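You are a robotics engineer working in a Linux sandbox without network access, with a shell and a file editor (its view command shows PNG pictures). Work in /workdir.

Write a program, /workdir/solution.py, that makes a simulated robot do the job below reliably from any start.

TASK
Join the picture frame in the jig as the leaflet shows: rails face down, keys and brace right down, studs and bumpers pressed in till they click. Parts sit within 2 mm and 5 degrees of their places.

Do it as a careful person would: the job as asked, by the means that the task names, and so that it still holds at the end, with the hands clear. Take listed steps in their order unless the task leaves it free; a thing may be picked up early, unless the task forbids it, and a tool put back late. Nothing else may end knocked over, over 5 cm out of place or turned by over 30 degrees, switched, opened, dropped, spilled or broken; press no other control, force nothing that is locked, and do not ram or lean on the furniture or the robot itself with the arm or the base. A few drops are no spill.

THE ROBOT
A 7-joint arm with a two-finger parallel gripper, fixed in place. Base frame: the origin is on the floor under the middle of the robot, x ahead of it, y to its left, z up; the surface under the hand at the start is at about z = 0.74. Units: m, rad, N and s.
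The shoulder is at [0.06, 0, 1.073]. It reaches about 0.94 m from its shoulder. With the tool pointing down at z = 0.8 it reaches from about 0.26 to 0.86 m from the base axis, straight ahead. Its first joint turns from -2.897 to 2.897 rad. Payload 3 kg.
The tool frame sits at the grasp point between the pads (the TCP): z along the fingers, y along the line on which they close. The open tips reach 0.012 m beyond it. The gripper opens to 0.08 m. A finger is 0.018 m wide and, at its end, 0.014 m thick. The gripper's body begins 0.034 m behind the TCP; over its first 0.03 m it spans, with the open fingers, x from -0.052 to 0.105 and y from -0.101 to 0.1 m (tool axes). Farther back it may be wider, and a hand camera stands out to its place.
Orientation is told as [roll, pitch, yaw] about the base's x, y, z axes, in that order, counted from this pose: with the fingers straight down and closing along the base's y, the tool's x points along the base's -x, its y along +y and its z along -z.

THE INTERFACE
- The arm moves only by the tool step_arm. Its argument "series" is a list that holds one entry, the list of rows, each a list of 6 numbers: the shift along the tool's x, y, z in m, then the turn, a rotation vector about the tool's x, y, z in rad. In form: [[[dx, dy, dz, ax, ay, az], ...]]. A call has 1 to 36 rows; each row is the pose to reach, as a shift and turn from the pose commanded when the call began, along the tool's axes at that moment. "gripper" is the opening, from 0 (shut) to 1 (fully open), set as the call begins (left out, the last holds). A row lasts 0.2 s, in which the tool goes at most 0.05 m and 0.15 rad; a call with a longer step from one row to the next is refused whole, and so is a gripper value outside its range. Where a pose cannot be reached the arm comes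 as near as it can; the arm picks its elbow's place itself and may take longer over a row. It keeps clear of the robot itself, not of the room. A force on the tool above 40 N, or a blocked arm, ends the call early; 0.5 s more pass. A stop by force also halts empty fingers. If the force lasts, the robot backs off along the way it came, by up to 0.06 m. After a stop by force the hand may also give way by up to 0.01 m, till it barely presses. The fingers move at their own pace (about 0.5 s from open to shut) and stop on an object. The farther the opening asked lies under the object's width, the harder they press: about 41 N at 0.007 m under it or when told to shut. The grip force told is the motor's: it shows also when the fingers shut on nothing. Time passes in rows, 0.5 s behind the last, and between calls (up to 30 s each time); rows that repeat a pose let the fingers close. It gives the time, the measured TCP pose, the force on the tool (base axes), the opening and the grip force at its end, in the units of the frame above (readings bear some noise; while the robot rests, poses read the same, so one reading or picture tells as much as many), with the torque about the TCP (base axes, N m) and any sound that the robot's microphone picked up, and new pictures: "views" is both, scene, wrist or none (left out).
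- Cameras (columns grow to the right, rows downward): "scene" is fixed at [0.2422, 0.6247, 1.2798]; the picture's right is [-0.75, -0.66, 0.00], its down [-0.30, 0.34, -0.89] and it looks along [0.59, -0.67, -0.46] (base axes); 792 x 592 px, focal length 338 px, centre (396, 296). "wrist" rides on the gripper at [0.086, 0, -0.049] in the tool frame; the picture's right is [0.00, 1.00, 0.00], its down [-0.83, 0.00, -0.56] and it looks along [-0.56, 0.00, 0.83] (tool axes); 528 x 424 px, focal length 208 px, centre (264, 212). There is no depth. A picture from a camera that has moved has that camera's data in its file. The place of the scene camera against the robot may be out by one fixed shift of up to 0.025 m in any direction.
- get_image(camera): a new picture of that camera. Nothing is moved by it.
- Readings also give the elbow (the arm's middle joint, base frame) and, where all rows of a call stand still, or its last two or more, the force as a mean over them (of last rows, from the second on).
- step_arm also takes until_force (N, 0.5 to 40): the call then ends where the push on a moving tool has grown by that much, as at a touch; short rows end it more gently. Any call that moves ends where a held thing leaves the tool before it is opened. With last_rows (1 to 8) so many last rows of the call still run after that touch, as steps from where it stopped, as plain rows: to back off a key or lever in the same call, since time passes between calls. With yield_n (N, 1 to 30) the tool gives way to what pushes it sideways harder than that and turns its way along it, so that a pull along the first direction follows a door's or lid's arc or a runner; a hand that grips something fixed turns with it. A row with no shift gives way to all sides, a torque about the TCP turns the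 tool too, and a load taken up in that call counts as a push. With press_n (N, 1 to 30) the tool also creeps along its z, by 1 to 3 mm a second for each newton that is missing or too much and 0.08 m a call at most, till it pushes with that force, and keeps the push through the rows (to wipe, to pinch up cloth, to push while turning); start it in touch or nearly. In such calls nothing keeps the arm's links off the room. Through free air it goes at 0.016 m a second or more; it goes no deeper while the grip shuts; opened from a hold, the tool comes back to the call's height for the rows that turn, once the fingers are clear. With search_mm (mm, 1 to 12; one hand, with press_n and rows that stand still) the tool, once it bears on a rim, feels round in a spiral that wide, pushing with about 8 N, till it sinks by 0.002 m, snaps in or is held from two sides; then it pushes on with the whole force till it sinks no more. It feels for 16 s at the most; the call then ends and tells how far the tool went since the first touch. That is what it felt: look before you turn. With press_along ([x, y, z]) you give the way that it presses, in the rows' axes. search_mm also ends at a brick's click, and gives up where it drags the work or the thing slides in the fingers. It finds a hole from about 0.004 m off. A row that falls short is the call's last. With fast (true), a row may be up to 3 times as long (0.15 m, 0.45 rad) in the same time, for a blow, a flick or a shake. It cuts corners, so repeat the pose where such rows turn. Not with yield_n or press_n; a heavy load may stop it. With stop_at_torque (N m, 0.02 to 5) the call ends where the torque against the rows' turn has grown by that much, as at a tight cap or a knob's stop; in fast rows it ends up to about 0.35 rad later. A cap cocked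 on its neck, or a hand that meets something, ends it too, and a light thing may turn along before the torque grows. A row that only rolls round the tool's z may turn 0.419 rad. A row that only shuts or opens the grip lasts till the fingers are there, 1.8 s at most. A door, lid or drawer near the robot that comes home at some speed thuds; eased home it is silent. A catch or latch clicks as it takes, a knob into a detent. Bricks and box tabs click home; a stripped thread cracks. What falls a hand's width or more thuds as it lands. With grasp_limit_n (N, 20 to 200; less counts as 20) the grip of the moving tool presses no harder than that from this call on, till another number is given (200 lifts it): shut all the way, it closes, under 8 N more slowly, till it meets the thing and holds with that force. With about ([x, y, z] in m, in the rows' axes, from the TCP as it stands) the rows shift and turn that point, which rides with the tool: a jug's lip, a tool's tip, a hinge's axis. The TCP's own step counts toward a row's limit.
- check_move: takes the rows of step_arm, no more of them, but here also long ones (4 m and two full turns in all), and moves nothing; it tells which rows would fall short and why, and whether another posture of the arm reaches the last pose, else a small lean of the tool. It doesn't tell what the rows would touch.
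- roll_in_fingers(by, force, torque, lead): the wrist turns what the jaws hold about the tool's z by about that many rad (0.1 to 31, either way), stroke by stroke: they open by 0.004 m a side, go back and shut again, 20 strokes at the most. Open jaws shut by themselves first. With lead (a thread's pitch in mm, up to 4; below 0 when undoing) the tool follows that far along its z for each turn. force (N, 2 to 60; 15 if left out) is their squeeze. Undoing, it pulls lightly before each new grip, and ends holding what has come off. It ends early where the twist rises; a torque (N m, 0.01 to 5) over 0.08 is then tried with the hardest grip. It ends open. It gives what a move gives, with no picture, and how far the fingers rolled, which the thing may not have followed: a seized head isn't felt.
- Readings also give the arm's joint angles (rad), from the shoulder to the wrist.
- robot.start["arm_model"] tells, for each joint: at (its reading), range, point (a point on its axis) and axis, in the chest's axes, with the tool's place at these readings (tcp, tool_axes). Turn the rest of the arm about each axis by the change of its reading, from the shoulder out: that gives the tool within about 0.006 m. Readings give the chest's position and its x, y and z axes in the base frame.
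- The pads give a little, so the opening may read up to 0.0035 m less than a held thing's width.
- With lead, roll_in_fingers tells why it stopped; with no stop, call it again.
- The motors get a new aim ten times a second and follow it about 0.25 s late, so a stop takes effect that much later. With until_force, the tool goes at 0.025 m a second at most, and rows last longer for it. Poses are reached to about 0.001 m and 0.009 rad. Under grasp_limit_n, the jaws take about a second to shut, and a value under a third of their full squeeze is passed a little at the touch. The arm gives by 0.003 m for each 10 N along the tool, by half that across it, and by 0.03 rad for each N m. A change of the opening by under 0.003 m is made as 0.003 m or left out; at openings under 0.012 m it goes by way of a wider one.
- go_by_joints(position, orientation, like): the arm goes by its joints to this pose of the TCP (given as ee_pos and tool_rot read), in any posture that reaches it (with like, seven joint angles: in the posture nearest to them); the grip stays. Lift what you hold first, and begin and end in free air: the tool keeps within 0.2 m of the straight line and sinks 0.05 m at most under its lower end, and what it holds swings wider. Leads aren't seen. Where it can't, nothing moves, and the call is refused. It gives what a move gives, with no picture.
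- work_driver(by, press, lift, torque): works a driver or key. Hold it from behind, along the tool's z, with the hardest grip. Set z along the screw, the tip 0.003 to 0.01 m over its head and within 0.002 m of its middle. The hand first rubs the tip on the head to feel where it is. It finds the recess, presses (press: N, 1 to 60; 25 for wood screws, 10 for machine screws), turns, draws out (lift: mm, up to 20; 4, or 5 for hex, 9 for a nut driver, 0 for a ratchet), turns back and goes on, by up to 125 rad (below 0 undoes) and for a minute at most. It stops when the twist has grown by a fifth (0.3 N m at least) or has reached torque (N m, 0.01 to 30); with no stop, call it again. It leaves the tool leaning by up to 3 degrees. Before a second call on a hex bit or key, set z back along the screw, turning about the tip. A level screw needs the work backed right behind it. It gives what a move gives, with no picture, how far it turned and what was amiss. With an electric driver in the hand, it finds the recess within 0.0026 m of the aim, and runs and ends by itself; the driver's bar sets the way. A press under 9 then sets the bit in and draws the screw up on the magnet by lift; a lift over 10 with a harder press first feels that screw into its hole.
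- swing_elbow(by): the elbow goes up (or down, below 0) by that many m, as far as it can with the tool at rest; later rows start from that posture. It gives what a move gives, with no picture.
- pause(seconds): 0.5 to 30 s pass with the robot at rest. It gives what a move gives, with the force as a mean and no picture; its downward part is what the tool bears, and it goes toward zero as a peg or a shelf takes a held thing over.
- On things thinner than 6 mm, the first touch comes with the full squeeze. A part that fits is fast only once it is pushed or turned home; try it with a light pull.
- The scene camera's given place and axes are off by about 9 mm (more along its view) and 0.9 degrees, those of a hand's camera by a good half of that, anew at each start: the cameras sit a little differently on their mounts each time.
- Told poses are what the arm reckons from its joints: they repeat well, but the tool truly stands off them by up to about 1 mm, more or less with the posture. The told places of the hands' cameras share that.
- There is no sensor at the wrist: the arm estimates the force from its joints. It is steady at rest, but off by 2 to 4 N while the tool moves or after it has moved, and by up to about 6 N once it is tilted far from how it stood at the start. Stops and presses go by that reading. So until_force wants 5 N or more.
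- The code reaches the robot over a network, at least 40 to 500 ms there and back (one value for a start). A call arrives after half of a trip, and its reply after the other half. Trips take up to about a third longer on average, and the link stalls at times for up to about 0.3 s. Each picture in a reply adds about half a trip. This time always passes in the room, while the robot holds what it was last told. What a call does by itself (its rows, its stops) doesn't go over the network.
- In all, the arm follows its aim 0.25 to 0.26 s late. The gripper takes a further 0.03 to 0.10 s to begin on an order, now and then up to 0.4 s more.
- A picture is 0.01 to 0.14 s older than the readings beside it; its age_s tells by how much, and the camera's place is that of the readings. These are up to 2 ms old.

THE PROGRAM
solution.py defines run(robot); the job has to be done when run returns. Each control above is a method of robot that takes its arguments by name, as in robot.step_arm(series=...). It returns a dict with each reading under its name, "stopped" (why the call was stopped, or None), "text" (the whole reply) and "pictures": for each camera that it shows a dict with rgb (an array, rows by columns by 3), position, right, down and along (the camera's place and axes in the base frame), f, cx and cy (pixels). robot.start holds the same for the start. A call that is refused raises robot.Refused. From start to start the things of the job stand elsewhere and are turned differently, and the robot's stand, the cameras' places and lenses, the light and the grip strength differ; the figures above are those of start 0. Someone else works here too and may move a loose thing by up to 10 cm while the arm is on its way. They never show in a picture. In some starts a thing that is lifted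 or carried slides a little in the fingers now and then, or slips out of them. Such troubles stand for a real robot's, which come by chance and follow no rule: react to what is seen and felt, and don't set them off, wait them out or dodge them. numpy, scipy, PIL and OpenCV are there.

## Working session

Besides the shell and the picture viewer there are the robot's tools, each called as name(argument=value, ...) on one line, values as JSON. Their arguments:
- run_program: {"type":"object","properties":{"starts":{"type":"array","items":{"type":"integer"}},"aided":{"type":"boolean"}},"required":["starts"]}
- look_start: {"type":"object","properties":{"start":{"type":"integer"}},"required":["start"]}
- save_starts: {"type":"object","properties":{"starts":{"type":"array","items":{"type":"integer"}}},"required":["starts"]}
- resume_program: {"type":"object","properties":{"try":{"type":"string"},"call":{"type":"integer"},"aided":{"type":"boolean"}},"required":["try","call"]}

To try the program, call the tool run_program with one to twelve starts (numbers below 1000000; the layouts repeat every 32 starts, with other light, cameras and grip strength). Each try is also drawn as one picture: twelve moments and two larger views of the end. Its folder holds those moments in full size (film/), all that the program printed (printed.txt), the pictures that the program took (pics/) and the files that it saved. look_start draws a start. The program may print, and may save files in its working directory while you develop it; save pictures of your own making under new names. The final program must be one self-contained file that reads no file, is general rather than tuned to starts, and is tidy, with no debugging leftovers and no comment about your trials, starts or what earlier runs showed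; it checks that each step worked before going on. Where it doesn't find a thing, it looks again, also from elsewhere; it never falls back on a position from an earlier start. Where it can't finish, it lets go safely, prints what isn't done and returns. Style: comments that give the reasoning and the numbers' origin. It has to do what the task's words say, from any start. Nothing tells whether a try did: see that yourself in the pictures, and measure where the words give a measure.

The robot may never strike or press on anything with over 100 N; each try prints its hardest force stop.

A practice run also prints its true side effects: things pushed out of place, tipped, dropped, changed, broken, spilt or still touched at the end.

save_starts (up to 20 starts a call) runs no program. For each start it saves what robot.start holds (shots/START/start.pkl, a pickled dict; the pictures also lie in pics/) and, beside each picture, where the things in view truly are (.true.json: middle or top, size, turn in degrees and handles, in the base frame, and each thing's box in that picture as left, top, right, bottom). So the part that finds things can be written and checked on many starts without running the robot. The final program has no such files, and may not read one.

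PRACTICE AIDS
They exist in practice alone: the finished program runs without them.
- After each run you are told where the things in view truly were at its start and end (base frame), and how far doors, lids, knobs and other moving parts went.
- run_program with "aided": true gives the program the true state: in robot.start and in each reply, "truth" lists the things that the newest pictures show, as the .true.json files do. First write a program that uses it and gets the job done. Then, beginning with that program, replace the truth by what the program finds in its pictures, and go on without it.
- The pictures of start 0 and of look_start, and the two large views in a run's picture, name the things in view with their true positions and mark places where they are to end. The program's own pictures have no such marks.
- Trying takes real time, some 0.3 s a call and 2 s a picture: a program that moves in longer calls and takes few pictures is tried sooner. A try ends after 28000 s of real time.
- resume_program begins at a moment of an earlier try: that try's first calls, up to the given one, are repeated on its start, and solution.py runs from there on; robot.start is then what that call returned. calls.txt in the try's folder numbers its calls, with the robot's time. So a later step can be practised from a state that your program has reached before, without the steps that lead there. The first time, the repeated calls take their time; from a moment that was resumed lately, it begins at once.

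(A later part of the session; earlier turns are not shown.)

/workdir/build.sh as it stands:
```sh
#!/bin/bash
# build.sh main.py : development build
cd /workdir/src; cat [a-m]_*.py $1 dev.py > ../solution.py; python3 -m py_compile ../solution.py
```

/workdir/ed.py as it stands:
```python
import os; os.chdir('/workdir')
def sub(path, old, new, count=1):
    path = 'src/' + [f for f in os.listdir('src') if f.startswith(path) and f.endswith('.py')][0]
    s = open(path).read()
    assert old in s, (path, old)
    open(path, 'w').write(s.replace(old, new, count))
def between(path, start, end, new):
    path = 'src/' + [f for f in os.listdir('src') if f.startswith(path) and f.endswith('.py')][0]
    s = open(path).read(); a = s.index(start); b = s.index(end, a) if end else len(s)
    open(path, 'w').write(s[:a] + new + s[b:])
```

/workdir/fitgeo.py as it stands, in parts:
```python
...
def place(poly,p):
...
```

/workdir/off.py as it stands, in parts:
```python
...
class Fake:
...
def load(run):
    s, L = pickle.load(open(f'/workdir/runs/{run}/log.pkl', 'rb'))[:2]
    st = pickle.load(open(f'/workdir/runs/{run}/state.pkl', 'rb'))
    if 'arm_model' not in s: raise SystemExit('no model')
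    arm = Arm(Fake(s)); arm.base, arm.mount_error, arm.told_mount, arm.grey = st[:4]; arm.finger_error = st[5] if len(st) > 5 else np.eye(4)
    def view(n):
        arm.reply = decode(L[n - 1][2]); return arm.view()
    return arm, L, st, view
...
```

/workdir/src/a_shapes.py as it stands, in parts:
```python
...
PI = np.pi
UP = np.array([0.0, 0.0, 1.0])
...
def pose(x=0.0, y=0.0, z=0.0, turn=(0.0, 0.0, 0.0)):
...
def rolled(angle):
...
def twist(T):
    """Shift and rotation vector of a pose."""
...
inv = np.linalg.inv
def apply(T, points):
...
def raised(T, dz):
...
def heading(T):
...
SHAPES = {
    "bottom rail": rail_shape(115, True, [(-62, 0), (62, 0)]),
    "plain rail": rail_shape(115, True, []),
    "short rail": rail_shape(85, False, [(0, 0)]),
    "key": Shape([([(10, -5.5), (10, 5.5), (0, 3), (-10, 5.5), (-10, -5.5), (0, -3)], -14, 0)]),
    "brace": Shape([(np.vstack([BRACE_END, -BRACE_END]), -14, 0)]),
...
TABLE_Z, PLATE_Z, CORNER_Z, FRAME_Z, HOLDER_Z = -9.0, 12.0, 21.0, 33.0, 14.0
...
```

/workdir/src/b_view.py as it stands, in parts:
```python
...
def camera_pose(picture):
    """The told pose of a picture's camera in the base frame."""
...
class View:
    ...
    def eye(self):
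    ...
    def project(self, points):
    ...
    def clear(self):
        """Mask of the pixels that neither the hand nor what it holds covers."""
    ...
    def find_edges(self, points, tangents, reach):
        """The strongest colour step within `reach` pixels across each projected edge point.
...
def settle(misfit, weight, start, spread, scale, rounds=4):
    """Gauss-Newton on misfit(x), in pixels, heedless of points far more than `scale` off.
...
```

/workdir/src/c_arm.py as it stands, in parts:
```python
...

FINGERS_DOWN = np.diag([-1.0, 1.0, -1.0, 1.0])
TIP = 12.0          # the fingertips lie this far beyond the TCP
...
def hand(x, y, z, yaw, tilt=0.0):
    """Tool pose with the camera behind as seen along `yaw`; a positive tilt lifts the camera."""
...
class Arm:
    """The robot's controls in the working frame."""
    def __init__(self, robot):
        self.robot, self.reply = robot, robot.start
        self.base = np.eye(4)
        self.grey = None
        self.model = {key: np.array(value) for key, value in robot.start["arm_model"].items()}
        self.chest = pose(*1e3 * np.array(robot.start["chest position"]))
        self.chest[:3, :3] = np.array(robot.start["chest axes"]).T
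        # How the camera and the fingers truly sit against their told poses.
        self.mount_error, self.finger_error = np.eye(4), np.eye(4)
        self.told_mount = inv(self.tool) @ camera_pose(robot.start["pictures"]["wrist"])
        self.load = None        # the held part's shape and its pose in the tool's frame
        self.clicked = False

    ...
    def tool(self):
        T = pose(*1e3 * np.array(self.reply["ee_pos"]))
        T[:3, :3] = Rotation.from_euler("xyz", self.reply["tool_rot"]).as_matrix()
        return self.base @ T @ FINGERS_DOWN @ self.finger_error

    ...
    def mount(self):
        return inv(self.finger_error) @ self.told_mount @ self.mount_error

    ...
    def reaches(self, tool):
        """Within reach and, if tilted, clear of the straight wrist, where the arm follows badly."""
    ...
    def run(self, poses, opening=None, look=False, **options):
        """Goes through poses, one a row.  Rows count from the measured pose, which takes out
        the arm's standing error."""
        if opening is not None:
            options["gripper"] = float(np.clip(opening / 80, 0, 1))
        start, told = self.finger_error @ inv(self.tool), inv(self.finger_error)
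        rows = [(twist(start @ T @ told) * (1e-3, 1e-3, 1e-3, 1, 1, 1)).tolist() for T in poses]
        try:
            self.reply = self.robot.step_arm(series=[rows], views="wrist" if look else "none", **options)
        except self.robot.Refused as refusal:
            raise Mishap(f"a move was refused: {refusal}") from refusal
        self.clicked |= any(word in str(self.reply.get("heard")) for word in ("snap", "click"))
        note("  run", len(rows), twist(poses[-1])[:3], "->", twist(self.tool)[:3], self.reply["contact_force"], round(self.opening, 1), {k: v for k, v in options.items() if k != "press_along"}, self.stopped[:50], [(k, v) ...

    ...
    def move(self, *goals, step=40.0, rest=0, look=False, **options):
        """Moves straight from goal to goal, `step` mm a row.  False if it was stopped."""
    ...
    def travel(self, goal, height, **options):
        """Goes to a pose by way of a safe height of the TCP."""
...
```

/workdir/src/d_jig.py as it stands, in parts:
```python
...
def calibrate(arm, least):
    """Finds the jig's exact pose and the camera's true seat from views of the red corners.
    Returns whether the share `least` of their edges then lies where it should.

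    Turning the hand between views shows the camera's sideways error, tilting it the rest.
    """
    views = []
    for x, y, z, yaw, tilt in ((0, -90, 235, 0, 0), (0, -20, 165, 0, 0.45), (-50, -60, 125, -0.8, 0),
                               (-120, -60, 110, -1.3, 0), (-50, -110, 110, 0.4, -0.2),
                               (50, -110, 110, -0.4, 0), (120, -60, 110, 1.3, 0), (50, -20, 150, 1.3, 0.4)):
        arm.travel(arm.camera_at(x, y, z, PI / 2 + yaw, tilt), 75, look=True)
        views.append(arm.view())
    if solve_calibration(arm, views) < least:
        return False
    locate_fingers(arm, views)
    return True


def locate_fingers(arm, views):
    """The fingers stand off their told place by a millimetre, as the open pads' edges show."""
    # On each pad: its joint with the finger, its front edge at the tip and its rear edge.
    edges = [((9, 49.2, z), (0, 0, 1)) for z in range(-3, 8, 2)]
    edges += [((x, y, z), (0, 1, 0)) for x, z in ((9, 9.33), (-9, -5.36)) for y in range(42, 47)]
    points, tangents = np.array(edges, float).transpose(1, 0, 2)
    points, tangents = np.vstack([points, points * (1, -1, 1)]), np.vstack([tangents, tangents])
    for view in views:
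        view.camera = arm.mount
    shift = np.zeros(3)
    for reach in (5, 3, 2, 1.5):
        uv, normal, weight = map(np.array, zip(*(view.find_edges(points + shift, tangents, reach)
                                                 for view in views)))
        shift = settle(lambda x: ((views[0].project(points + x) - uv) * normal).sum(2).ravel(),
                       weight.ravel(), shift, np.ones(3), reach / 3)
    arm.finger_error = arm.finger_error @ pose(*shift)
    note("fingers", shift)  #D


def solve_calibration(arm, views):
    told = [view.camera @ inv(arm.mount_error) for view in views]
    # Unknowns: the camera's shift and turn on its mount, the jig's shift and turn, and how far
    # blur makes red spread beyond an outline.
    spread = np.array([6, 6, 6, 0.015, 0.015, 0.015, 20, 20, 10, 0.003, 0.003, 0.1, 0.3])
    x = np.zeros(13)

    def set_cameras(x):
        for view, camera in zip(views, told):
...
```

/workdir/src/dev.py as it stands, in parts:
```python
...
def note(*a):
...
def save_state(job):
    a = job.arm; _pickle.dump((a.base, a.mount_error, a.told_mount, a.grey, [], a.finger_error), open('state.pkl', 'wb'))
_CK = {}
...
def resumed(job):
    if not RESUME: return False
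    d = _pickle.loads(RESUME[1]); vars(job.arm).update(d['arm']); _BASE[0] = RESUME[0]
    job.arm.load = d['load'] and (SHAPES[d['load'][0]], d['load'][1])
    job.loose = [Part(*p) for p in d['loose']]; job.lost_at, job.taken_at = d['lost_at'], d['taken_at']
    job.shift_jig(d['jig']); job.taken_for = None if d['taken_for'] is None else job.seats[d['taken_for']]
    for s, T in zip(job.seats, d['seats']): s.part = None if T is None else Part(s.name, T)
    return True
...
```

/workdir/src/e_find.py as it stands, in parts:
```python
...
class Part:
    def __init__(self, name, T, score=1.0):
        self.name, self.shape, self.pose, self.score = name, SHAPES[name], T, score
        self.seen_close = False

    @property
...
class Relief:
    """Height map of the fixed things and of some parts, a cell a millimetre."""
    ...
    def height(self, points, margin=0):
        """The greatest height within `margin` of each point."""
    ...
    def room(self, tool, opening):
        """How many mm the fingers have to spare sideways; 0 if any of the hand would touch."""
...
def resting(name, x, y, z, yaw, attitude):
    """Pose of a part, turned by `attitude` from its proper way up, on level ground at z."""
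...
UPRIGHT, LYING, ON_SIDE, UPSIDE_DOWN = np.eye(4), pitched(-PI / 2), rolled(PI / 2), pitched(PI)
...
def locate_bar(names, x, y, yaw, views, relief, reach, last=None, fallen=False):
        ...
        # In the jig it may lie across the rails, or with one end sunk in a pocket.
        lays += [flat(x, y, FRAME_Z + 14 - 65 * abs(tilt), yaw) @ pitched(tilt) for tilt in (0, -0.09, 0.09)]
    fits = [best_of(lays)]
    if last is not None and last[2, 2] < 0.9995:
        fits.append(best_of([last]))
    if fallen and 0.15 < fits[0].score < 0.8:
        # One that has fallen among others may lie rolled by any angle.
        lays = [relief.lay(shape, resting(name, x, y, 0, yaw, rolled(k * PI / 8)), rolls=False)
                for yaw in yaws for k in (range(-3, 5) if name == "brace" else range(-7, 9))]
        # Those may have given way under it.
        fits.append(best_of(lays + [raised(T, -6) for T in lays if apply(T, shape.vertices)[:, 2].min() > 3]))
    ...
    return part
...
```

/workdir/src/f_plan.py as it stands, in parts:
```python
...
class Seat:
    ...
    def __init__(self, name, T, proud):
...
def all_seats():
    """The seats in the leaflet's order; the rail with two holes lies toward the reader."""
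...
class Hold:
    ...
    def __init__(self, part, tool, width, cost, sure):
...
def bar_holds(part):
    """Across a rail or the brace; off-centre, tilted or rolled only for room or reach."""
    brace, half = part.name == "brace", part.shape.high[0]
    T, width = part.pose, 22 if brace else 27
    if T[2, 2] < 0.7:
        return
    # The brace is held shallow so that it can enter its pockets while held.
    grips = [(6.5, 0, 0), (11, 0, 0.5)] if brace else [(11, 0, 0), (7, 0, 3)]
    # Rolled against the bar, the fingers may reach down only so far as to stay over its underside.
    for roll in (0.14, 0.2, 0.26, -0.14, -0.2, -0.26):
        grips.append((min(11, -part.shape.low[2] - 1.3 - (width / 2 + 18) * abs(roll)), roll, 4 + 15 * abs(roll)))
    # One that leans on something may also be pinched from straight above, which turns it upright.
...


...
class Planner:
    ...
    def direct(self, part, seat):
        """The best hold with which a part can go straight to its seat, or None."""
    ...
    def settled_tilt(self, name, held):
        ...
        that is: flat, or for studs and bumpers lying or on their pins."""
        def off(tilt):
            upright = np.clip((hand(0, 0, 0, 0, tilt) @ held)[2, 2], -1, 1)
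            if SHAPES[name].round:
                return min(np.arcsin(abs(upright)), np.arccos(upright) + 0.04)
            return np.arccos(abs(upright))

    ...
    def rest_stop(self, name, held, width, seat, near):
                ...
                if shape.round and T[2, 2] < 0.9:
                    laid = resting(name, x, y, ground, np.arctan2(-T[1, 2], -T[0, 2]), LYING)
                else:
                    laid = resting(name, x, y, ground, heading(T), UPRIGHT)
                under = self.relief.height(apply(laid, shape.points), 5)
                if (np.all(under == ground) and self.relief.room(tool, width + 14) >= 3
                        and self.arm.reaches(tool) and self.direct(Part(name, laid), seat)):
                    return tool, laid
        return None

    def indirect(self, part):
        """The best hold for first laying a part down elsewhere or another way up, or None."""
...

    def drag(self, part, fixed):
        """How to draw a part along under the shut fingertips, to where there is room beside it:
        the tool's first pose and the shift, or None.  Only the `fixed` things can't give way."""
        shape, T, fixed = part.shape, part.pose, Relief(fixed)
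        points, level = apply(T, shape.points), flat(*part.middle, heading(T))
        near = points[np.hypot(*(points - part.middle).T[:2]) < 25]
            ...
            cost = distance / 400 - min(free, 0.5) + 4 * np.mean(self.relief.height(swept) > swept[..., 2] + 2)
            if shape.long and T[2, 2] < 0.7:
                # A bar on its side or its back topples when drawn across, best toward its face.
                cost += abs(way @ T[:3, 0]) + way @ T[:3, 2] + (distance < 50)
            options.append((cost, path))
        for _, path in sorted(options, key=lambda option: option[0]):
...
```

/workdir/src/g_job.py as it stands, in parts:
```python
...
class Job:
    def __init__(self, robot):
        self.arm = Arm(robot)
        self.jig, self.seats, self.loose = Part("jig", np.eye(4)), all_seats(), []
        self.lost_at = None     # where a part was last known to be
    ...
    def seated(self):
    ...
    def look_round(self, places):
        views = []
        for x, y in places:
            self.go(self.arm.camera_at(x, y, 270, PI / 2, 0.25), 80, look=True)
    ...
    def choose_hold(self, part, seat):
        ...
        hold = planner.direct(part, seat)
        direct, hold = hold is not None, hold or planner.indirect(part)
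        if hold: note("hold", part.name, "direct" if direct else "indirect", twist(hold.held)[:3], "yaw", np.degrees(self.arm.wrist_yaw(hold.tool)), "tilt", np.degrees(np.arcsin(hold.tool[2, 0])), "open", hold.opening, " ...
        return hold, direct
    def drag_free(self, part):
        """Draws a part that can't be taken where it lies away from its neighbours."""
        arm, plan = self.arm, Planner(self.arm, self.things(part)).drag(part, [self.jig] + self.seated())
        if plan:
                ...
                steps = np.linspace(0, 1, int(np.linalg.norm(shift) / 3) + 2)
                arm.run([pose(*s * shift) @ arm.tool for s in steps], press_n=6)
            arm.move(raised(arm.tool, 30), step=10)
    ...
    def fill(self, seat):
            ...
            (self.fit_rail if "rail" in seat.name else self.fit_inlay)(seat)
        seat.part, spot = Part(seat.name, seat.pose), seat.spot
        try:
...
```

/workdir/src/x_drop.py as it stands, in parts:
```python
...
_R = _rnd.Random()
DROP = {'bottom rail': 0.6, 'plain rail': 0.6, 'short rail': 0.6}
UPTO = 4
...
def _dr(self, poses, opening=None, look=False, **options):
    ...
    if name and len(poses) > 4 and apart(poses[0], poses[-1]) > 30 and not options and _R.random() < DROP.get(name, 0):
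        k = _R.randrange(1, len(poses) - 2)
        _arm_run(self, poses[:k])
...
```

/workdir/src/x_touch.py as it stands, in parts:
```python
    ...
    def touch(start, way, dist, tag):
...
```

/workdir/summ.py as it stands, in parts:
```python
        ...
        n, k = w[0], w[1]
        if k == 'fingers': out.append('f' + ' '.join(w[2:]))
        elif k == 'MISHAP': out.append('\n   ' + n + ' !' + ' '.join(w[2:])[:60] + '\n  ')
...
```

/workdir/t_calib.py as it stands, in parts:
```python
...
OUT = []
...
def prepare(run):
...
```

```bash
cd /workdir && grep -E "^#(11[0-3]|11[89]|12[0-3]) +run" runs/023_start44/notes.txt | cut -c1-170; python3 tile.py 023_start44:110 023_start44:118 023_start39:207 023_start39:214;  python3 - <<'E'
import pickle
s,L=pickle.load(open('/workdir/runs/023_start39/log.pkl','rb'))
print(L[209][2]['text'][:900])
E
```

```text
#110   run 6 [156.2   41.8  132.03] -> [156.42  42.42 132.89] [-1.90 0.50 0.10] 79.60 {'gripper': 1.0}  []
#111   run 13 [144.56  22.69  59.68] -> [144.94  23.    59.21] [-2.10 1.30 0.90] 0.00 {'gripper': 0.0}  []
#112   run 13 [144.56  22.69  40.68] -> [144.68  22.44  44.  ] [-1.80 0.40 1.60] 0.00 {'until_force': 5} stopped in row 13: the force on the tool changed b []
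#113   run 18 [194.68  22.48  44.  ] -> [195.27  22.43  47.23] [-2.80 0.00 5.10] 0.00 {'press_n': 6}  []
#118   run 6 [174.73  42.57 131.71] -> [174.63  42.23 132.33] [-1.00 0.90 0.00] 79.60 {'gripper': 1.0}  []
#119   run 13 [162.05  23.84  59.13] -> [161.77  24.8   58.35] [-1.90 0.00 0.40] 0.00 {'gripper': 0.0}  []
#120   run 13 [162.05  23.84  40.13] -> [162.2   24.03  44.25] [-1.90 0.70 0.90] 0.00 {'until_force': 5} stopped in row 13: the force on the tool changed b []
#121   run 7 [147.2   23.99  44.25] -> [147.4   24.02  43.51] [-1.10 0.40 3.00] 0.00 {'press_n': 6}  []
#122   run 4 [147.4   24.02  73.51] -> [147.22  23.75  72.11] [-1.90 0.70 -1.40] 0.00 {}  []
#123   run 13 [147.22   0.   150.  ] -> [147.43  -0.07 149.66] [-0.60 1.50 0.80] 0.00 {}  []
time_s: 546.9
ee_pos: [0.3743, 0.5381, 0.7931]
tool_rot: [-0.002, 0.002, -0.52]
contact_force: [-1.6, 1.8, 0.5]
ft_torque: [-0.43, -0.5, 0.07]
grip_width: 0.0
gripper_force: 0.3
joint angles: [1.052, 0.644, -0.01, 1.918, 0.016, 0.581, 1.552]
elbow: [0.1872, 0.222, 1.2759]
joints allow a turn about the tool's z of: [1.047, -5.76]
chest position: [0.0, -0.0, 1.073]
chest axes: [[1.0, 0.0, 0.0], [0.0, 1.0, 0.0], [0.0, 0.0, 1.0]]
stops so far: 1, the hardest at 40 N
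stopped in row 10: the force on the tool passed its limit at 40 N (the readings are from after the stop); the commanded pose is now the measured one
```

View /tmp/m.png

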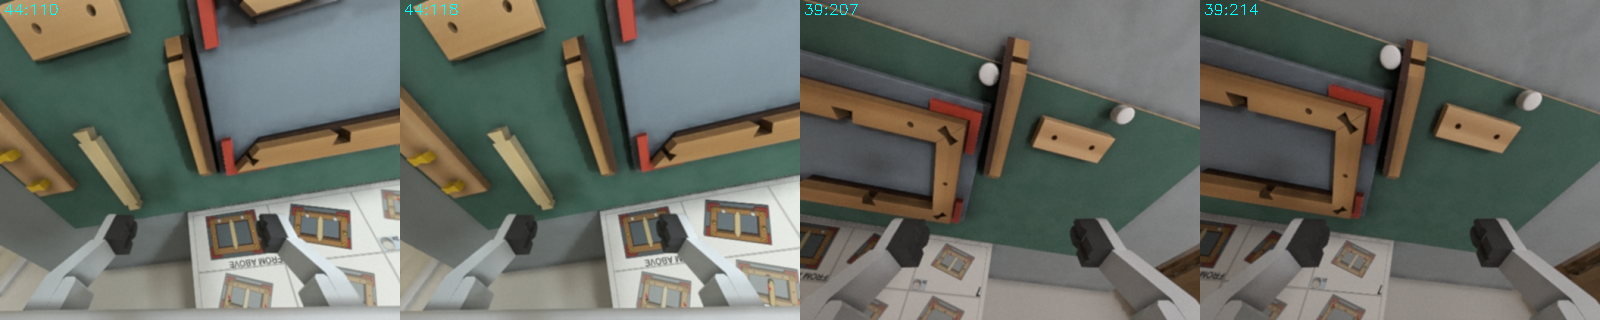

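```bash
cd /workdir && python3 - <<'E'
from ed import *
between('f_', '    brace, half = part.name == "brace"', '    # The brace is held shallow', '''    brace, half = part.name == "brace", part.shape.high[0]
    # T lies in the middle of whichever side is on top.
    quarters = rolled(np.round(np.arctan2(*part.pose[2, 1:3]) / (PI / 2)) * PI / 2)
    _, y, z = apply(quarters, part.shape.vertices).T
    y, width = y[z > z.max() - 10], np.ptp(y[z > z.max() - 10])
    T = part.pose @ inv(quarters) @ pose(0, y.min() + width / 2, z.max())
''')
sub('f_', 'min(11, -part.shape.low[2] - 1.3', 'min(11, np.ptp(z) - 1.3')
sub('f_', '''        def off(tilt):
            upright = np.clip((hand(0, 0, 0, 0, tilt) @ held)[2, 2], -1, 1)
            if SHAPES[name].round:''', '''        def off(tilt):
            along, _, upright = np.clip((hand(0, 0, 0, 0, tilt) @ held)[2, :3], -1, 1)
            if SHAPES[name].long:
                return np.arcsin(abs(along))
            if SHAPES[name].round:''')
sub('f_', '''                    laid = resting(name, x, y, ground, np.arctan2(-T[1, 2], -T[0, 2]), LYING)
                else:
                    laid = resting(name, x, y, ground, heading(T), UPRIGHT)
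                under = self.relief.height(apply(laid, shape.points), 5)
                if (np.all(under == ground) and self.relief.room(tool, width + 14) >= 3
                        and self.arm.reaches(tool) and self.direct(Part(name, laid), seat)):
''', '''                    laid = resting(name, x, y, ground, np.arctan2(-T[1, 2], -T[0, 2]), LYING)
                elif shape.long and abs(T[2, 1]) > 0.7:
                    laid = resting(name, x, y, ground, heading(T), rolled(np.sign(T[2, 1]) * PI / 2))
                else:
                    laid = resting(name, x, y, ground, heading(T), UPRIGHT)
                under, part = self.relief.height(apply(laid, shape.points), 5), Part(name, laid)
                if (np.all(under == ground) and self.relief.room(tool, width + 14) >= 3
                        and self.arm.reaches(tool) and (self.topples(part) or self.direct(part, seat))):
''')
sub('f_', '''    def drag(self, part, fixed):
        """How to draw a part along under the shut fingertips, to where there is room beside it:
        the tool's first pose and the shift, or None.  Only the `fixed` things can't give way."""
        shape, T, fixed = part.shape, part.pose, Relief(fixed)
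''', '''    def topples(self, part):
        """Whether a bar lies on its side and there is room to tip it onto its face."""
        plan = part.shape.long and abs(part.pose[2, 1]) > 0.7 and self.drag(part)
        return bool(plan) and plan[1] @ part.pose[:3, 2] < -40

    def drag(self, part):
        """How to draw a part along under the shut fingertips, to where there is room beside it:
        the tool's first pose and the shift, or None.  Loose neighbours may give way."""
        shape, T, fixed = part.shape, part.pose, Relief([other for other in self.others if other.fixed])
''')
sub('f_', '''            if shape.long and T[2, 2] < 0.7:
                # A bar on its side or its back topples when drawn across, best toward its face.
                cost += abs(way @ T[:3, 0]) + way @ T[:3, 2] + (distance < 50)
''', '''            if shape.long and abs(T[2, 1]) > 0.7:
                # A bar on its side topples when drawn across; that has to be toward its face.
                cost += way @ T[:3, 2] * (2 if distance >= 50 or way @ T[:3, 2] > 0 else 0)
''')
sub('e_', '''    def __init__(self, name, T, score=1.0):
        self.name, self.shape, self.pose, self.score = name, SHAPES[name], T, score
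        self.seen_close = False
''', '''    def __init__(self, name, T, score=1.0, fixed=False):
        self.name, self.shape, self.pose, self.score = name, SHAPES[name], T, score
        self.fixed, self.seen_close = fixed, False
''')
sub('e_', 'range(-7, 9))]', 'range(-6, 7))]')
sub('g_', 'Part("jig", np.eye(4)), all_seats(), []', 'Part("jig", np.eye(4), fixed=True), all_seats(), []')
sub('g_', 'seat.part, spot = Part(seat.name, seat.pose), seat.spot', 'seat.part, spot = Part(seat.name, seat.pose, fixed=True), seat.spot')
sub('dev', 'None if T is None else Part(s.name, T)', 'None if T is None else Part(s.name, T, fixed=True)')
sub('g_', '.drag(part, [self.jig] + self.seated())', '.drag(part)')
sub('g_', 'for s in steps], press_n=6)', 'for s in steps], press_n=6, until_force=15)')
sub('g_', '''        direct, hold = hold is not None, hold or planner.indirect(part)
''', '''        direct = hold is not None
        if not direct and not planner.topples(part):
            hold = planner.indirect(part)
''')
between('d_', '    shift = np.zeros(3)\n    for reach in (5, 3, 2, 1.5):', 'def solve_calibration', '''
    def fit(shift):
        for reach in (4, 2.5, 1.5):
            uv, normal, weight = map(np.array, zip(*(view.find_edges(points + shift, tangents, reach)
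                                                     for view in views)))

            def misfit(x):
                return ((views[0].project(points + x) - uv) * normal).sum(2).ravel()

            shift = settle(misfit, weight.ravel(), shift, np.array([1, 1, 3]), reach / 3)
        note("  finger fit", shift, np.mean(weight.ravel() * np.exp(-misfit(shift) ** 2)))  #D
        return np.mean(weight.ravel() * np.exp(-misfit(shift) ** 2)), *shift

    _, x, y, z = max(fit(z * UP) for z in (-4, -2, 0, 2, 4))
    arm.finger_error = pose(x, y)
    # The views hardly tell the jig's height from that of the camera on the hand, but the fingers'
    # length is sure.  So what they seem to be off along it is an error of those two.
    arm.mount_error = inv(arm.told_mount) @ pose(z=-z) @ arm.told_mount @ arm.mount_error
    arm.base = pose(z=-z) @ arm.base
    note("fingers", x, y, z, "jig height", inv(arm.base)[2, 3])  #D


''')
E
./build.sh; cat > t_fing2.py <<'E'
from t_calib import *
def two(a):
    run, seed = a; OUT.clear()
    try: arm, P, view, T = prepare(run)
    except Exception as e: return run, None
    if seed:
        rng = np.random.default_rng(seed)
        for p in P:
            p['position'] = np.array(p['position']) + rng.normal(size=3) * 0.0004
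    vs = [view(p) for p in P]; ok = solve_calibration(arm, vs)
    for v in vs: v.opening = 80.
    locate_fingers(arm, vs)
    return run, (OUT[-1], [o.split()[-1] for o in OUT if 'finger fit' in o], ok)
if __name__ == '__main__':
    runs = sorted(glob.glob('runs/' + sys.argv[1])); n = int(sys.argv[2])
    res = [r for r in Pool().map(two, [(r, s and s + 100 * i) for i, r in enumerate(runs) for s in range(n + 1)]) if r[1]]
    H = np.array([float(o[0].split()[-1]) for r, o in res]); Z = np.array([float(o[0].split()[3]) for r, o in res])
    print(len(H), 'height', np.percentile(H, (0, 5, 50, 95, 100)), 'z', np.percentile(Z, (0, 5, 50, 95, 100)))
    for (r, o), h in zip(res, H):
        if abs(h - np.median(H)) > 0.7 or r.endswith('023_start35'): print(r, o)
E
python3 t_fing2.py '0[12][0-9]*' 0; python3 t_fing2.py '02*' 4
```

```text
74 height [746.47  748.266 748.945 749.631 750.05 ] z [-3.99   -3.2445 -0.655   0.092   0.44  ]
runs/014_start26 ('fingers -0.75 0.33 -0.06 jig height 749.68', ['0.37', '0.78', '0.78', '0.46', '0.37'], np.float64(0.9837251356238698))
runs/014_start7 ('fingers -0.75 -0.03 -0.20 jig height 748.24', ['0.47', '0.91', '0.90', '0.47', '0.46'], np.float64(0.9510869565217391))
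runs/016_start22 ('fingers -0.99 -0.08 0.17 jig height 749.72', ['0.46', '0.91', '0.91', '0.48', '0.47'], np.float64(0.9772357723577236))
runs/017_start33 ('fingers -0.31 -0.22 -0.62 jig height 748.10', ['0.37', '0.92', '0.92', '0.48', '0.47'], np.float64(0.9721254355400697))
runs/017_start34 ('fingers -0.96 0.11 -0.66 jig height 749.67', ['0.45', '0.94', '0.94', '0.44', '0.44'], np.float64(0.9732441471571907))
runs/017_start43 ('fingers -0.90 0.04 -0.20 jig height 750.05', ['0.45', '0.93', '0.93', '0.46', '0.47'], np.float64(0.9789303079416531))
runs/019_start58 ('fingers 0.71 -0.36 -2.33 jig height 746.49', ['0.93', '0.93', '0.93', '0.43', '0.43'], np.float64(0.963855421686747))
runs/020_start58 ('fingers 0.72 -0.39 -2.39 jig height 746.47', ['0.94', '0.94', '0.94', '0.46', '0.46'], np.float64(0.963855421686747))
runs/023_start35 ('fingers -0.46 0.00 -3.29 jig height 748.94', ['0.89', '0.89', '0.52', '0.45', '0.38'], np.float64(0.9689119170984456))
70 height [745.82   746.8205 748.855  749.41   750.09  ] z [-4.38  -3.962 -0.92   0.661  1.95 ]
runs/020_start58 ('fingers 0.72 -0.39 -2.39 jig height 746.47', ['0.94', '0.94', '0.94', '0.46', '0.46'], np.float64(0.963855421686747))
runs/020_start58 ('fingers 0.72 -0.97 -0.90 jig height 746.98', ['0.47', '0.85', '0.85', '0.85', '0.43'], np.float64(0.9227722772277228))
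runs/020_start58 ('fingers 0.62 -0.10 -4.38 jig height 746.49', ['0.91', '0.91', '0.44', '0.44', '0.28'], np.float64(0.907070707070707))
runs/020_start58 ('fingers 1.60 0.08 -4.04 jig height 745.82', ['0.94', '0.94', '0.43', '0.45', '0.33'], np.float64(0.8853118712273642))
runs/020_start58 ('fingers 0.64 -0.60 -3.47 jig height 746.69', ['0.93', '0.93', '0.42', '0.46', '0.35'], np.float64(0.9557344064386318))
runs/020_start60 ('fingers -0.65 -0.32 -1.51 jig height 749.58', ['0.76', '0.77', '0.77', '0.45', '0.36'], np.float64(0.8614564831261101))
runs/020_start61 ('fingers 0.18 0.90 -2.02 jig height 750.09', ['0.67', '0.64', '0.69', '0.40', '0.37'], np.float64(0.9044117647058824))
runs/023_start35 ('fingers -0.46 0.00 -3.29 jig height 748.94', ['0.89', '0.89', '0.52', '0.45', '0.38'], np.float64(0.9689119170984456))
runs/023_start35 ('fingers -0.69 0.06 -2.66 jig height 749.02', ['0.84', '0.84', '0.51', '0.46', '0.38'], np.float64(0.839041095890411))
runs/023_start35 ('fingers -0.27 0.39 -3.98 jig height 749.12', ['0.90', '0.90', '0.52', '0.47', '0.31'], np.float64(0.8344827586206897))
runs/023_start35 ('fingers -0.51 -0.02 -4.06 jig height 749.01', ['0.83', '0.48', '0.47', '0.42', '0.33'], np.float64(0.9417808219178082))
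runs/023_start35 ('fingers -0.47 0.36 -3.94 jig height 749.23', ['0.87', '0.82', '0.48', '0.43', '0.33'], np.float64(0.9724612736660929))
```

```bash
cd /workdir && for r in 019_start58 020_start58 014_start26; do grep -E "^#[0-9]+ (calib|fingers)" runs/$r/notes.txt | cut -c1-130; echo "   touch" $(grep " touch " runs/$r/notes.txt | awk '{print $3}' | head -12); done; python3 - <<'E'
import pickle
for r in ('020_start58','020_start60'):
    s,L=pickle.load(open(f'/workdir/runs/{r}/log.pkl','rb'))
    print([t for t in L[3][2]['truth'] if 'jig' in t['name']][:1], s['chest position'], s['chest axes'])
E
```

```text
#9 calib [  7.66   3.16 -14.6 ] [ 0.51 -0.41  0.1 ] jig [591.54 406.43 748.82] [  0.01   0.03 -44.98] bias 0.34 found 0.97 534 rms
#9 fingers [-1.22 -0.07  0.41]
   touch -0.22 -0.12 -0.38 -0.07 -0.37 -0.36 -0.27 -0.38 -0.22 1.02 1.33 1.55
#9 calib [  7.55   3.13 -14.62] [ 0.48 -0.37  0.06] jig [591.55 406.46 748.85] [  0.03   0.01 -44.92] bias 0.33 found 0.97 532 rms
#9 fingers [-1.23 -0.08  0.38]
   touch -0.21 -0.35 -0.26 -0.19 -0.04 -0.27 -0.12 -0.58 -0.13 1.14 1.30 1.68
#9 calib [ 2.65 -4.02 12.81] [-0.15 -0.23  0.5 ] jig [591.89 407.13 749.76] [  0.06  -0.06 -45.18] bias 0.38 found 0.98 555 rms 0.
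#9 fingers [-0.76  0.07  0.44]
   touch -0.40 -0.58 -0.34 -0.45 -0.45 -0.66 -0.54 -0.73 -0.40 0.96 0.95 1.53
[{'name': 'corner jig', 'centre': [0.59, 0.407, 0.759], 'size': [0.27, 0.21, 0.021], 'yaw': -45.0, 'tilt': 0, 'foot_top_z': [0.749, 0.77]}] [0.0, -0.0001, 1.0731] [[1.0, 0.0, 0.0], [0.0, 1.0, 0.0], [0.0, 0.0, 1.0]]
[{'name': 'corner jig', 'centre': [0.52, 0.478, 0.759], 'size': [0.27, 0.21, 0.021], 'yaw': -45.0, 'tilt': 0, 'foot_top_z': [0.749, 0.77]}] [-0.0002, -0.0, 1.0728] [[1.0, 0.0004, 0.0], [-0.0004, 1.0, 0.0], [0.0, 0.0, 1.0]]
```

```bash
cd /workdir && python3 - <<'E'
from ed import *
between('d_', '''
    def fit(shift):''', 'def solve_calibration', '''    shift = np.zeros(3)
    for reach in (4, 3, 2, 1.5):
        uv, normal, weight = map(np.array, zip(*(view.find_edges(points + shift, tangents, reach)
                                                 for view in views)))
        shift = settle(lambda x: ((views[0].project(points + x) - uv) * normal).sum(2).ravel(),
                       weight.ravel(), shift, np.array([1, 1, 0.2]), reach / 3)
    # Their length has been settled by touch.
    arm.finger_error = pose(*shift[:2])
    note("fingers", shift)  #D


''')
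sub('d_', '''    locate_fingers(arm, views)
    return True
''', '''    feel_height(arm)
    locate_fingers(arm, views)
    return True


def feel_height(arm):
    """Views hardly tell the jig's height from that of the camera on the hand, but a touch does."""
    tool = hand(0, 0, PLATE_Z + TIP, PI / 2)
    arm.travel(raised(tool, 10), 75, opening=0)
    arm.move(raised(tool, -6), step=1.5, until_force=6)
    # The fingertips give by 0.2 mm.
    error = arm.tool[2, 3] - tool[2, 3] + 0.2
    arm.move(raised(tool, 60))
    if abs(error) < 5:
        arm.mount_error = inv(arm.told_mount) @ pose(z=-error) @ arm.told_mount @ arm.mount_error
        arm.base = pose(z=-error) @ arm.base
    note("plate", error, "jig height", inv(arm.base)[2, 3])  #D
''')
E
./build.sh; cat > t_fing2.py <<'E'
from t_calib import *
def two(a):
    run, seed = a; OUT.clear()
    try: arm, P, view, T = prepare(run)
    except Exception as e: return run, None
    vs = [view(p) for p in P]; ok = solve_calibration(arm, vs)
    error = 749.0 - inv(arm.base)[2, 3]
    arm.mount_error = inv(arm.told_mount) @ pose(z=-error) @ arm.told_mount @ arm.mount_error
    for v in vs: v.opening = 80.
    locate_fingers(arm, vs)
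    old = [l for l in open(run + '/notes.txt') if 'fingers [' in l]
    return run, (OUT[-1], old[0] if old else '[0 0 0]', error)
if __name__ == '__main__':
    runs = sorted(glob.glob('runs/' + sys.argv[1]))
    res = [r for r in Pool().map(two, [(r, 0) for r in runs]) if r[1]]
    f = lambda s: np.array(s[s.index('[') + 1:s.index(']')].split(), float)
    N = np.array([f(o[0]) for r, o in res]); O = np.array([f(o[1]) for r, o in res])
    print(len(N), np.percentile(N, (0, 5, 50, 95, 100), axis=0).round(2).T, np.percentile(N - O, (0, 5, 50, 95, 100), axis=0).round(2).T)
    for (r, o), n, old in zip(res, N, O):
        if np.abs(n - old)[:2].max() > 0.5: print(r, n, old, o[2])
E
python3 t_fing2.py '0[12][0-9]*'
```

```text
74 [[-1.18 -0.94 -0.6  -0.39 -0.31]
 [-0.29 -0.24 -0.03  0.33  0.5 ]
 [-1.25 -0.64 -0.06  0.58  0.93]] [[-1.48 -1.29 -0.44  0.28  0.38]
 [-1.04 -0.83 -0.01  0.92  1.18]
 [-1.66 -0.51  0.26  1.26  1.81]]
runs/010_start12 [-0.58 -0.    0.28] [0. 0. 0.] -0.6814777325345176
runs/010_start2 [-0.8  -0.18 -0.14] [0. 0. 0.] -0.01177474019903002
runs/010_start21 [-0.75 -0.01  0.38] [0. 0. 0.] 0.01270481760354869
runs/010_start7 [-1.15 -0.05 -0.44] [0. 0. 0.] 0.7116569133185067
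runs/011_start3 [-0.53  0.02  0.28] [0. 0. 0.] -0.6608515746092962
runs/012_start0 [-0.58  0.15  0.44] [0. 0. 0.] -1.1727935061286416
runs/012_start14 [-0.74 -0.04  0.55] [0. 0. 0.] -1.0610052897237665
runs/013_start0 [-0.56  0.07  0.31] [ 0.08 -0.66 -0.38] -3.564938173265091
runs/013_start1 [-0.61 -0.29  0.52] [ 0.57 -1.16 -0.53] -1.0126179410308396
runs/013_start13 [-0.79 -0.09 -0.12] [0.05 0.43 0.12] -0.2968338167335105
runs/013_start15 [-0.6  -0.26 -0.25] [-0.07  0.29  0.33] -3.675590785732652
runs/013_start2 [-0.86 -0.17 -0.14] [-0.46 -0.8   0.35] -0.020232687777706815
runs/013_start4 [-0.94 -0.25 -0.11] [-0.16  0.54 -0.93] -1.1020527279824819
runs/013_start5 [-0.67 -0.14  0.01] [-0.16 -0.74 -0.24] -0.6241459684459869
runs/013_start6 [-0.55 -0.05  0.41] [-0.44  0.79 -0.62] -1.2366526385781071
runs/014_start11 [-0.42  0.03 -0.14] [-0.64 -0.72 -1.03] -1.0094532010070907
runs/014_start12 [-0.55  0.04  0.21] [ 0.93  0.27 -0.12] -0.6161973736108166
runs/014_start28 [-0.56 -0.08  0.03] [-0.16 -0.96 -1.1 ] -0.9113593479348765
runs/014_start7 [-0.86 -0.02 -0.64] [ 0.46  0.25 -0.12] 0.5582166427973334
runs/015_start10 [-0.58 -0.07 -0.08] [-0.05  0.4  -0.11] -0.2504203525322737
runs/015_start11 [-0.37  0.11 -0.13] [-0.6  -0.65 -1.15] -1.158029587289775
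runs/015_start28 [-0.52 -0.07  0.08] [-0.13 -0.96 -0.89] -0.7665666024009852
runs/015_start3 [-0.54 -0.02  0.28] [ 0.33  0.45 -0.23] -1.0888653336971856
runs/015_start8 [-0.48  0.18 -0.08] [ 0.74  0.81 -0.46] -0.6789378820506045
runs/015_start9 [-0.77  0.07  0.47] [ 0.18  0.9  -0.08] -0.8320266429664116
runs/016_start16 [-0.63 -0.08  0.2 ] [0. 0. 0.] -0.5287254799808352
runs/016_start17 [-0.56 -0.15 -0.16] [-0.47  0.49 -0.32] -0.4701105419491114
runs/016_start18 [-0.31  0.02 -0.35] [ 0.99 -0.51 -0.74] -3.602625586038471
runs/016_start19 [-0.5   0.35 -0.64] [ 0.8   0.39 -0.7 ] -0.2918816501727406
runs/016_start22 [-0.92 -0.08  0.64] [-0.03  0.96  0.54] -0.5482519431668607
runs/016_start23 [-0.67 -0.23 -0.06] [ 0.15  0.67 -0.33] -0.6370685749466247
runs/016_start24 [-0.53  0.5   0.21] [ 0.62  0.02 -1.6 ] -1.8875537373171483
runs/016_start30 [-0.41  0.11 -0.17] [-0.7  -0.43 -1.07] -0.8878559233844499
runs/016_start31 [-0.56 -0.08 -0.57] [-0.26  0.51 -0.26] -0.023928690946945608
runs/017_start32 [-0.59  0.1   0.08] [-0.85 -0.68  0.1 ] -0.42343347199459913
runs/017_start33 [-0.38 -0.21 -0.79] [ 0.6   0.62 -0.53] 0.28145134479507306
runs/017_start34 [-0.9  0.1  0.6] [ 0.02 -0.57 -0.42] -1.3278346758081625
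runs/017_start36 [-0.71 -0.19  0.48] [0.42 0.3  0.09] -0.6814349536266491
runs/017_start43 [-0.79  0.03  0.93] [-0.77 -0.94  0.15] -1.2563902599373478
runs/017_start47 [-0.56 -0.16  0.11] [ 0.72  0.17 -1.4 ] -3.766430553219493
runs/017_start48 [-0.85 -0.17 -0.58] [-0.41  0.6  -0.66] -0.007549098248318842
runs/019_start16 [-0.6  -0.1   0.19] [-0.06 -0.89 -0.07] -0.6064551667477645
runs/019_start48 [-0.82 -0.16 -0.63] [-0.37  0.61 -0.62] 0.062454256239789174
runs/019_start63 [-0.58  0.1  -0.2 ] [-0.96 -0.72 -0.61] -0.49870846817668735
runs/020_start61 [-0.82 -0.14  0.05] [-0.31 -1.02 -0.75] -1.001827001452284
runs/020_start67 [-0.55 -0.24 -0.2 ] [-0.14 -0.89 -0.26] -0.5159231528999726
runs/020_start73 [-0.39  0.06 -0.1 ] [ 0.62  0.76 -0.74] -0.6097558859430592
runs/021_start35 [-0.44  0.25 -0.01] [-0.35 -0.93 -1.75] -1.8164333350750894
runs/022_start35 [-0.4   0.17 -0.02] [-0.31 -1.01 -1.46] -1.5826368288785488
runs/023_start35 [-0.46  0.   -0.06] [-0.44 -1.18  0.34] -3.2221294183588043
runs/023_start39 [-0.7  -0.09 -0.03] [-0.29 -0.85 -0.1 ] -0.26397839232288334
runs/023_start42 [-0.94  0.04  0.02] [0.35 0.67 0.36] 0.02715662577736566
runs/023_start44 [-1.18 -0.28 -0.22] [-0.21  0.49  0.18] -0.04972357000622196
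```

```bash
cd /workdir && python3 - <<'E'
from off import *
for run in ('023_start35','023_start42','020_start73','020_start61'):
    s,L=pickle.load(open(f'runs/{run}/log.pkl','rb')); a=Arm(Fake(s)); M=[]
    for r in [s]+[l[2] for l in L]:
        if r.get('pictures') and 'ee_pos' in r:
            a.reply=r; T=inv(a.tool)@camera_pose(r['pictures']['wrist']); M.append(np.r_[T[:3,3],1e3*twist(inv(a.told_mount)@T)[3:]])
    M=np.array(M); print(run,len(M),'start',M[0].round(2),'mean',M[1:].mean(0).round(2),'sd',M[1:].std(0).round(2))
E
```

```text
023_start35 238 start [ 85.5   -1.1  -49.63  -0.     0.    -0.  ] mean [ 85.87  -0.78 -49.72   0.93   0.44   0.39] sd [0.55 0.33 0.17 0.75 0.9  0.71]
023_start42 76 start [ 86.6   0.7 -49.5   0.   -0.   -0. ] mean [ 86.17   0.54 -49.51  -0.14   0.52   0.13] sd [0.48 0.37 0.19 0.72 0.85 0.79]
020_start73 94 start [ 86.4   0.8 -49.8   0.   -0.   -0. ] mean [ 85.8    0.56 -49.5    0.47   0.64   0.47] sd [0.44 0.31 0.16 0.95 0.73 0.66]
020_start61 93 start [ 85.9  -0.9 -49.6  -0.   -0.    0. ] mean [ 8.605e+01 -6.400e-01 -4.951e+01  2.400e-01  4.000e-02  2.200e-01] sd [0.39 0.45 0.2  0.69 0.69 0.66]
```

```bash
cd /workdir && python3 - <<'E'
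from off import *
for run in ('023_start35','023_start42','020_start73','020_start61','021_start41'):
    s,L=pickle.load(open(f'runs/{run}/log.pkl','rb')); a=Arm(Fake(s)); A=[];B=[]
    for r in [s]+[l[2] for l in L]:
        if r.get('pictures') and 'ee_pos' in r:
            a.reply=r; C=camera_pose(r['pictures']['wrist']); T=a.tool
            A.append(np.c_[C[:3,:3]@a.told_mount[:3,:3].T,np.eye(3)]); B.append(C[:3,3]-T[:3,3])
    A=np.vstack(A);B=np.concatenate(B)
    x=np.linalg.lstsq(A,B,rcond=None)[0]; r=(A@x-B).reshape(-1,3)
    x0=np.linalg.lstsq(A[:,:3],B,rcond=None)[0]; r0=(A[:,:3]@x0-B).reshape(-1,3)
    print(run,'tool-frame',x[:3].round(2),'base-frame',x[3:].round(2),'sd',r.std(0).round(2),'| tool only',x0.round(2),r0.std(0).round(2))
E
```

```text
023_start35 tool-frame [ 8.598e+01  7.000e-02 -4.883e+01] base-frame [ 0.39 -0.98  0.79] sd [0.16 0.15 0.16] | tool only [ 85.91  -0.76 -49.64] [0.35 0.43 0.16]
023_start42 tool-frame [ 8.597e+01  5.000e-02 -4.901e+01] base-frame [-0.43  0.65  0.55] sd [0.12 0.17 0.17] | tool only [ 86.17   0.58 -49.52] [0.29 0.35 0.17]
020_start73 tool-frame [ 8.595e+01  7.000e-02 -4.887e+01] base-frame [-0.35  0.62  0.6 ] sd [0.16 0.16 0.15] | tool only [ 85.83   0.6  -49.47] [0.32 0.27 0.15]
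020_start61 tool-frame [ 8.599e+01  2.000e-02 -4.898e+01] base-frame [ 0.02 -0.87  0.55] sd [0.15 0.14 0.16] | tool only [ 86.06  -0.65 -49.49] [0.34 0.36 0.17]
021_start41 tool-frame [ 8.604e+01  6.000e-02 -4.890e+01] base-frame [ 0.72 -0.32  0.54] sd [0.15 0.17 0.16] | tool only [ 85.81  -0.5  -49.42] [0.35 0.28 0.17]
```

```bash
cd /workdir && python3 - <<'E'
from off import *
X=[];Y=[]
for f in sorted(glob.glob('runs/0[12][0-9]*/log.pkl'))[20:]:
    s,L=pickle.load(open(f,'rb'))[:2]
    if 'arm_model' not in s: continue
    a=Arm(Fake(s)); A=[];B=[]
    for r in [l[2] for l in L]:
        if r.get('pictures') and 'ee_pos' in r:
            a.reply=r; C=camera_pose(r['pictures']['wrist']); T=a.tool
            A.append(np.c_[T[:3,:3],np.eye(3)]); B.append(C[:3,3]-T[:3,3])
    if len(A)<40: continue
    X.append(np.linalg.lstsq(np.vstack(A),np.concatenate(B),rcond=None)[0])
    Y.append(np.linalg.lstsq(np.vstack(A[1:9]+[.15*np.eye(6)[3:]]),np.concatenate(B[1:9]+[np.zeros(3)]),rcond=None)[0])
X=np.array(X);Y=np.array(Y); np.set_printoptions(suppress=True,precision=2)
print(len(X),X.mean(0),X.std(0),np.abs(X-X.mean(0)).max(0)); print((Y-X).mean(0),(Y-X).std(0),np.abs(Y-X).max(0))
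s=pickle.load(open('runs/017_start46/log.pkl','rb'))[0]; print(Arm(Fake(s)).told_mount[:3,3])
E
```

```text
53 [ 85.93  -0.   -48.83   0.25  -0.01   0.61] [0.32 0.03 0.48 0.52 0.57 0.13] [1.64 0.07 2.43 1.08 0.98 0.3 ]
[ 0.   -0.   -0.1  -0.02 -0.   -0.09] [0.06 0.08 0.24 0.07 0.09 0.22] [0.15 0.18 0.71 0.2  0.23 0.64]
[ 85.4   0.  -49.7]
```

```bash
cd /workdir && cp -r src /tmp/src_before_offset && python3 - <<'E'
from ed import *
between('d_', 'def locate_fingers', 'def solve_calibration', '''def align_readings(arm, tools, views):
    """The told TCP and the told camera disagree by about a millimetre.  That shift is fixed in
    the room, so turning the hand tells it from the camera's place on the hand."""
    # The last three equations keep the shift small where the views leave it open.
    A = np.vstack([np.c_[T[:3, :3], np.eye(3)] for T in tools] + [0.15 * np.eye(6)[3:]])
    b = np.concatenate([view.eye - T[:3, 3] for T, view in zip(tools, views)] + [np.zeros(3)])
    x = np.linalg.lstsq(A, b, rcond=None)[0]
    arm.told_mount[:3, 3] = x[:3]
    arm.offset = arm.offset + x[3:] @ arm.base[:3, :3]
    note("aligned", x[:3], arm.offset)  #D


''')
sub('d_', '    locate_fingers(arm, views)\n', '')
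sub('d_', '''    views = []
    for x, y, z, yaw, tilt in''', '''    tools, views = [], []
    for x, y, z, yaw, tilt in''')
sub('d_', '''        views.append(arm.view())
    if solve''', '''        tools.append(arm.tool)
        views.append(arm.view())
    align_readings(arm, tools, views)
    if solve''')
sub('c_', '''        # How the camera and the fingers truly sit against their told poses.
        self.mount_error, self.finger_error = np.eye(4), np.eye(4)
''', '''        # How the camera sits against its told pose, and the TCP against its told place.
        self.mount_error, self.offset = np.eye(4), np.zeros(3)
''')
sub('c_', '''        T = pose(*1e3 * np.array(self.reply["ee_pos"]))''', '''        T = pose(*1e3 * np.array(self.reply["ee_pos"]) + self.offset)''')
sub('c_', 'FINGERS_DOWN @ self.finger_error', 'FINGERS_DOWN')
sub('c_', 'return inv(self.finger_error) @ self.told_mount @ self.mount_error', 'return self.told_mount @ self.mount_error')
sub('c_', '''        start, told = self.finger_error @ inv(self.tool), inv(self.finger_error)
        rows = [(twist(start @ T @ told) * (1e-3, 1e-3, 1e-3, 1, 1, 1)).tolist() for T in poses]
''', '''        start = inv(self.tool)
        rows = [(twist(start @ T) * (1e-3, 1e-3, 1e-3, 1, 1, 1)).tolist() for T in poses]
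''')
sub('dev', 'a.finger_error)', 'a.offset)')
s=open('off.py').read().replace("arm.finger_error = st[5] if len(st) > 5 else np.eye(4)","arm.offset = st[5] if len(st) > 5 and np.ndim(st[5]) == 1 else np.zeros(3)"); open('off.py','w').write(s)
s=open('summ.py').read().replace("if k == 'fingers': out.append('f' + ' '.join(w[2:]))","if k == 'plate': out.append('plate%s/%s' % (w[2], w[-1]))\n        elif k == 'drag': out.append('DRAG')"); open('summ.py','w').write(s)
s=open('src/x_drop.py').read()
s=s.replace("DROP = {'bottom rail': 0.6, 'plain rail': 0.6, 'short rail': 0.6}","DROP = {'bottom rail': 0.4, 'plain rail': 0.4, 'short rail': 0.6}").replace("k = _R.randrange(1, len(poses) - 2)","k = _R.randrange(1 if name != 'short rail' else len(poses) // 3, len(poses) - 2)")
s+='''
def print(*a): note(*a)
'''
open('src/x_drop.py','w').write(s)
E
grep -n finger_error src/*.py; ./build.sh x_drop.py
```

```text
(no output)
```

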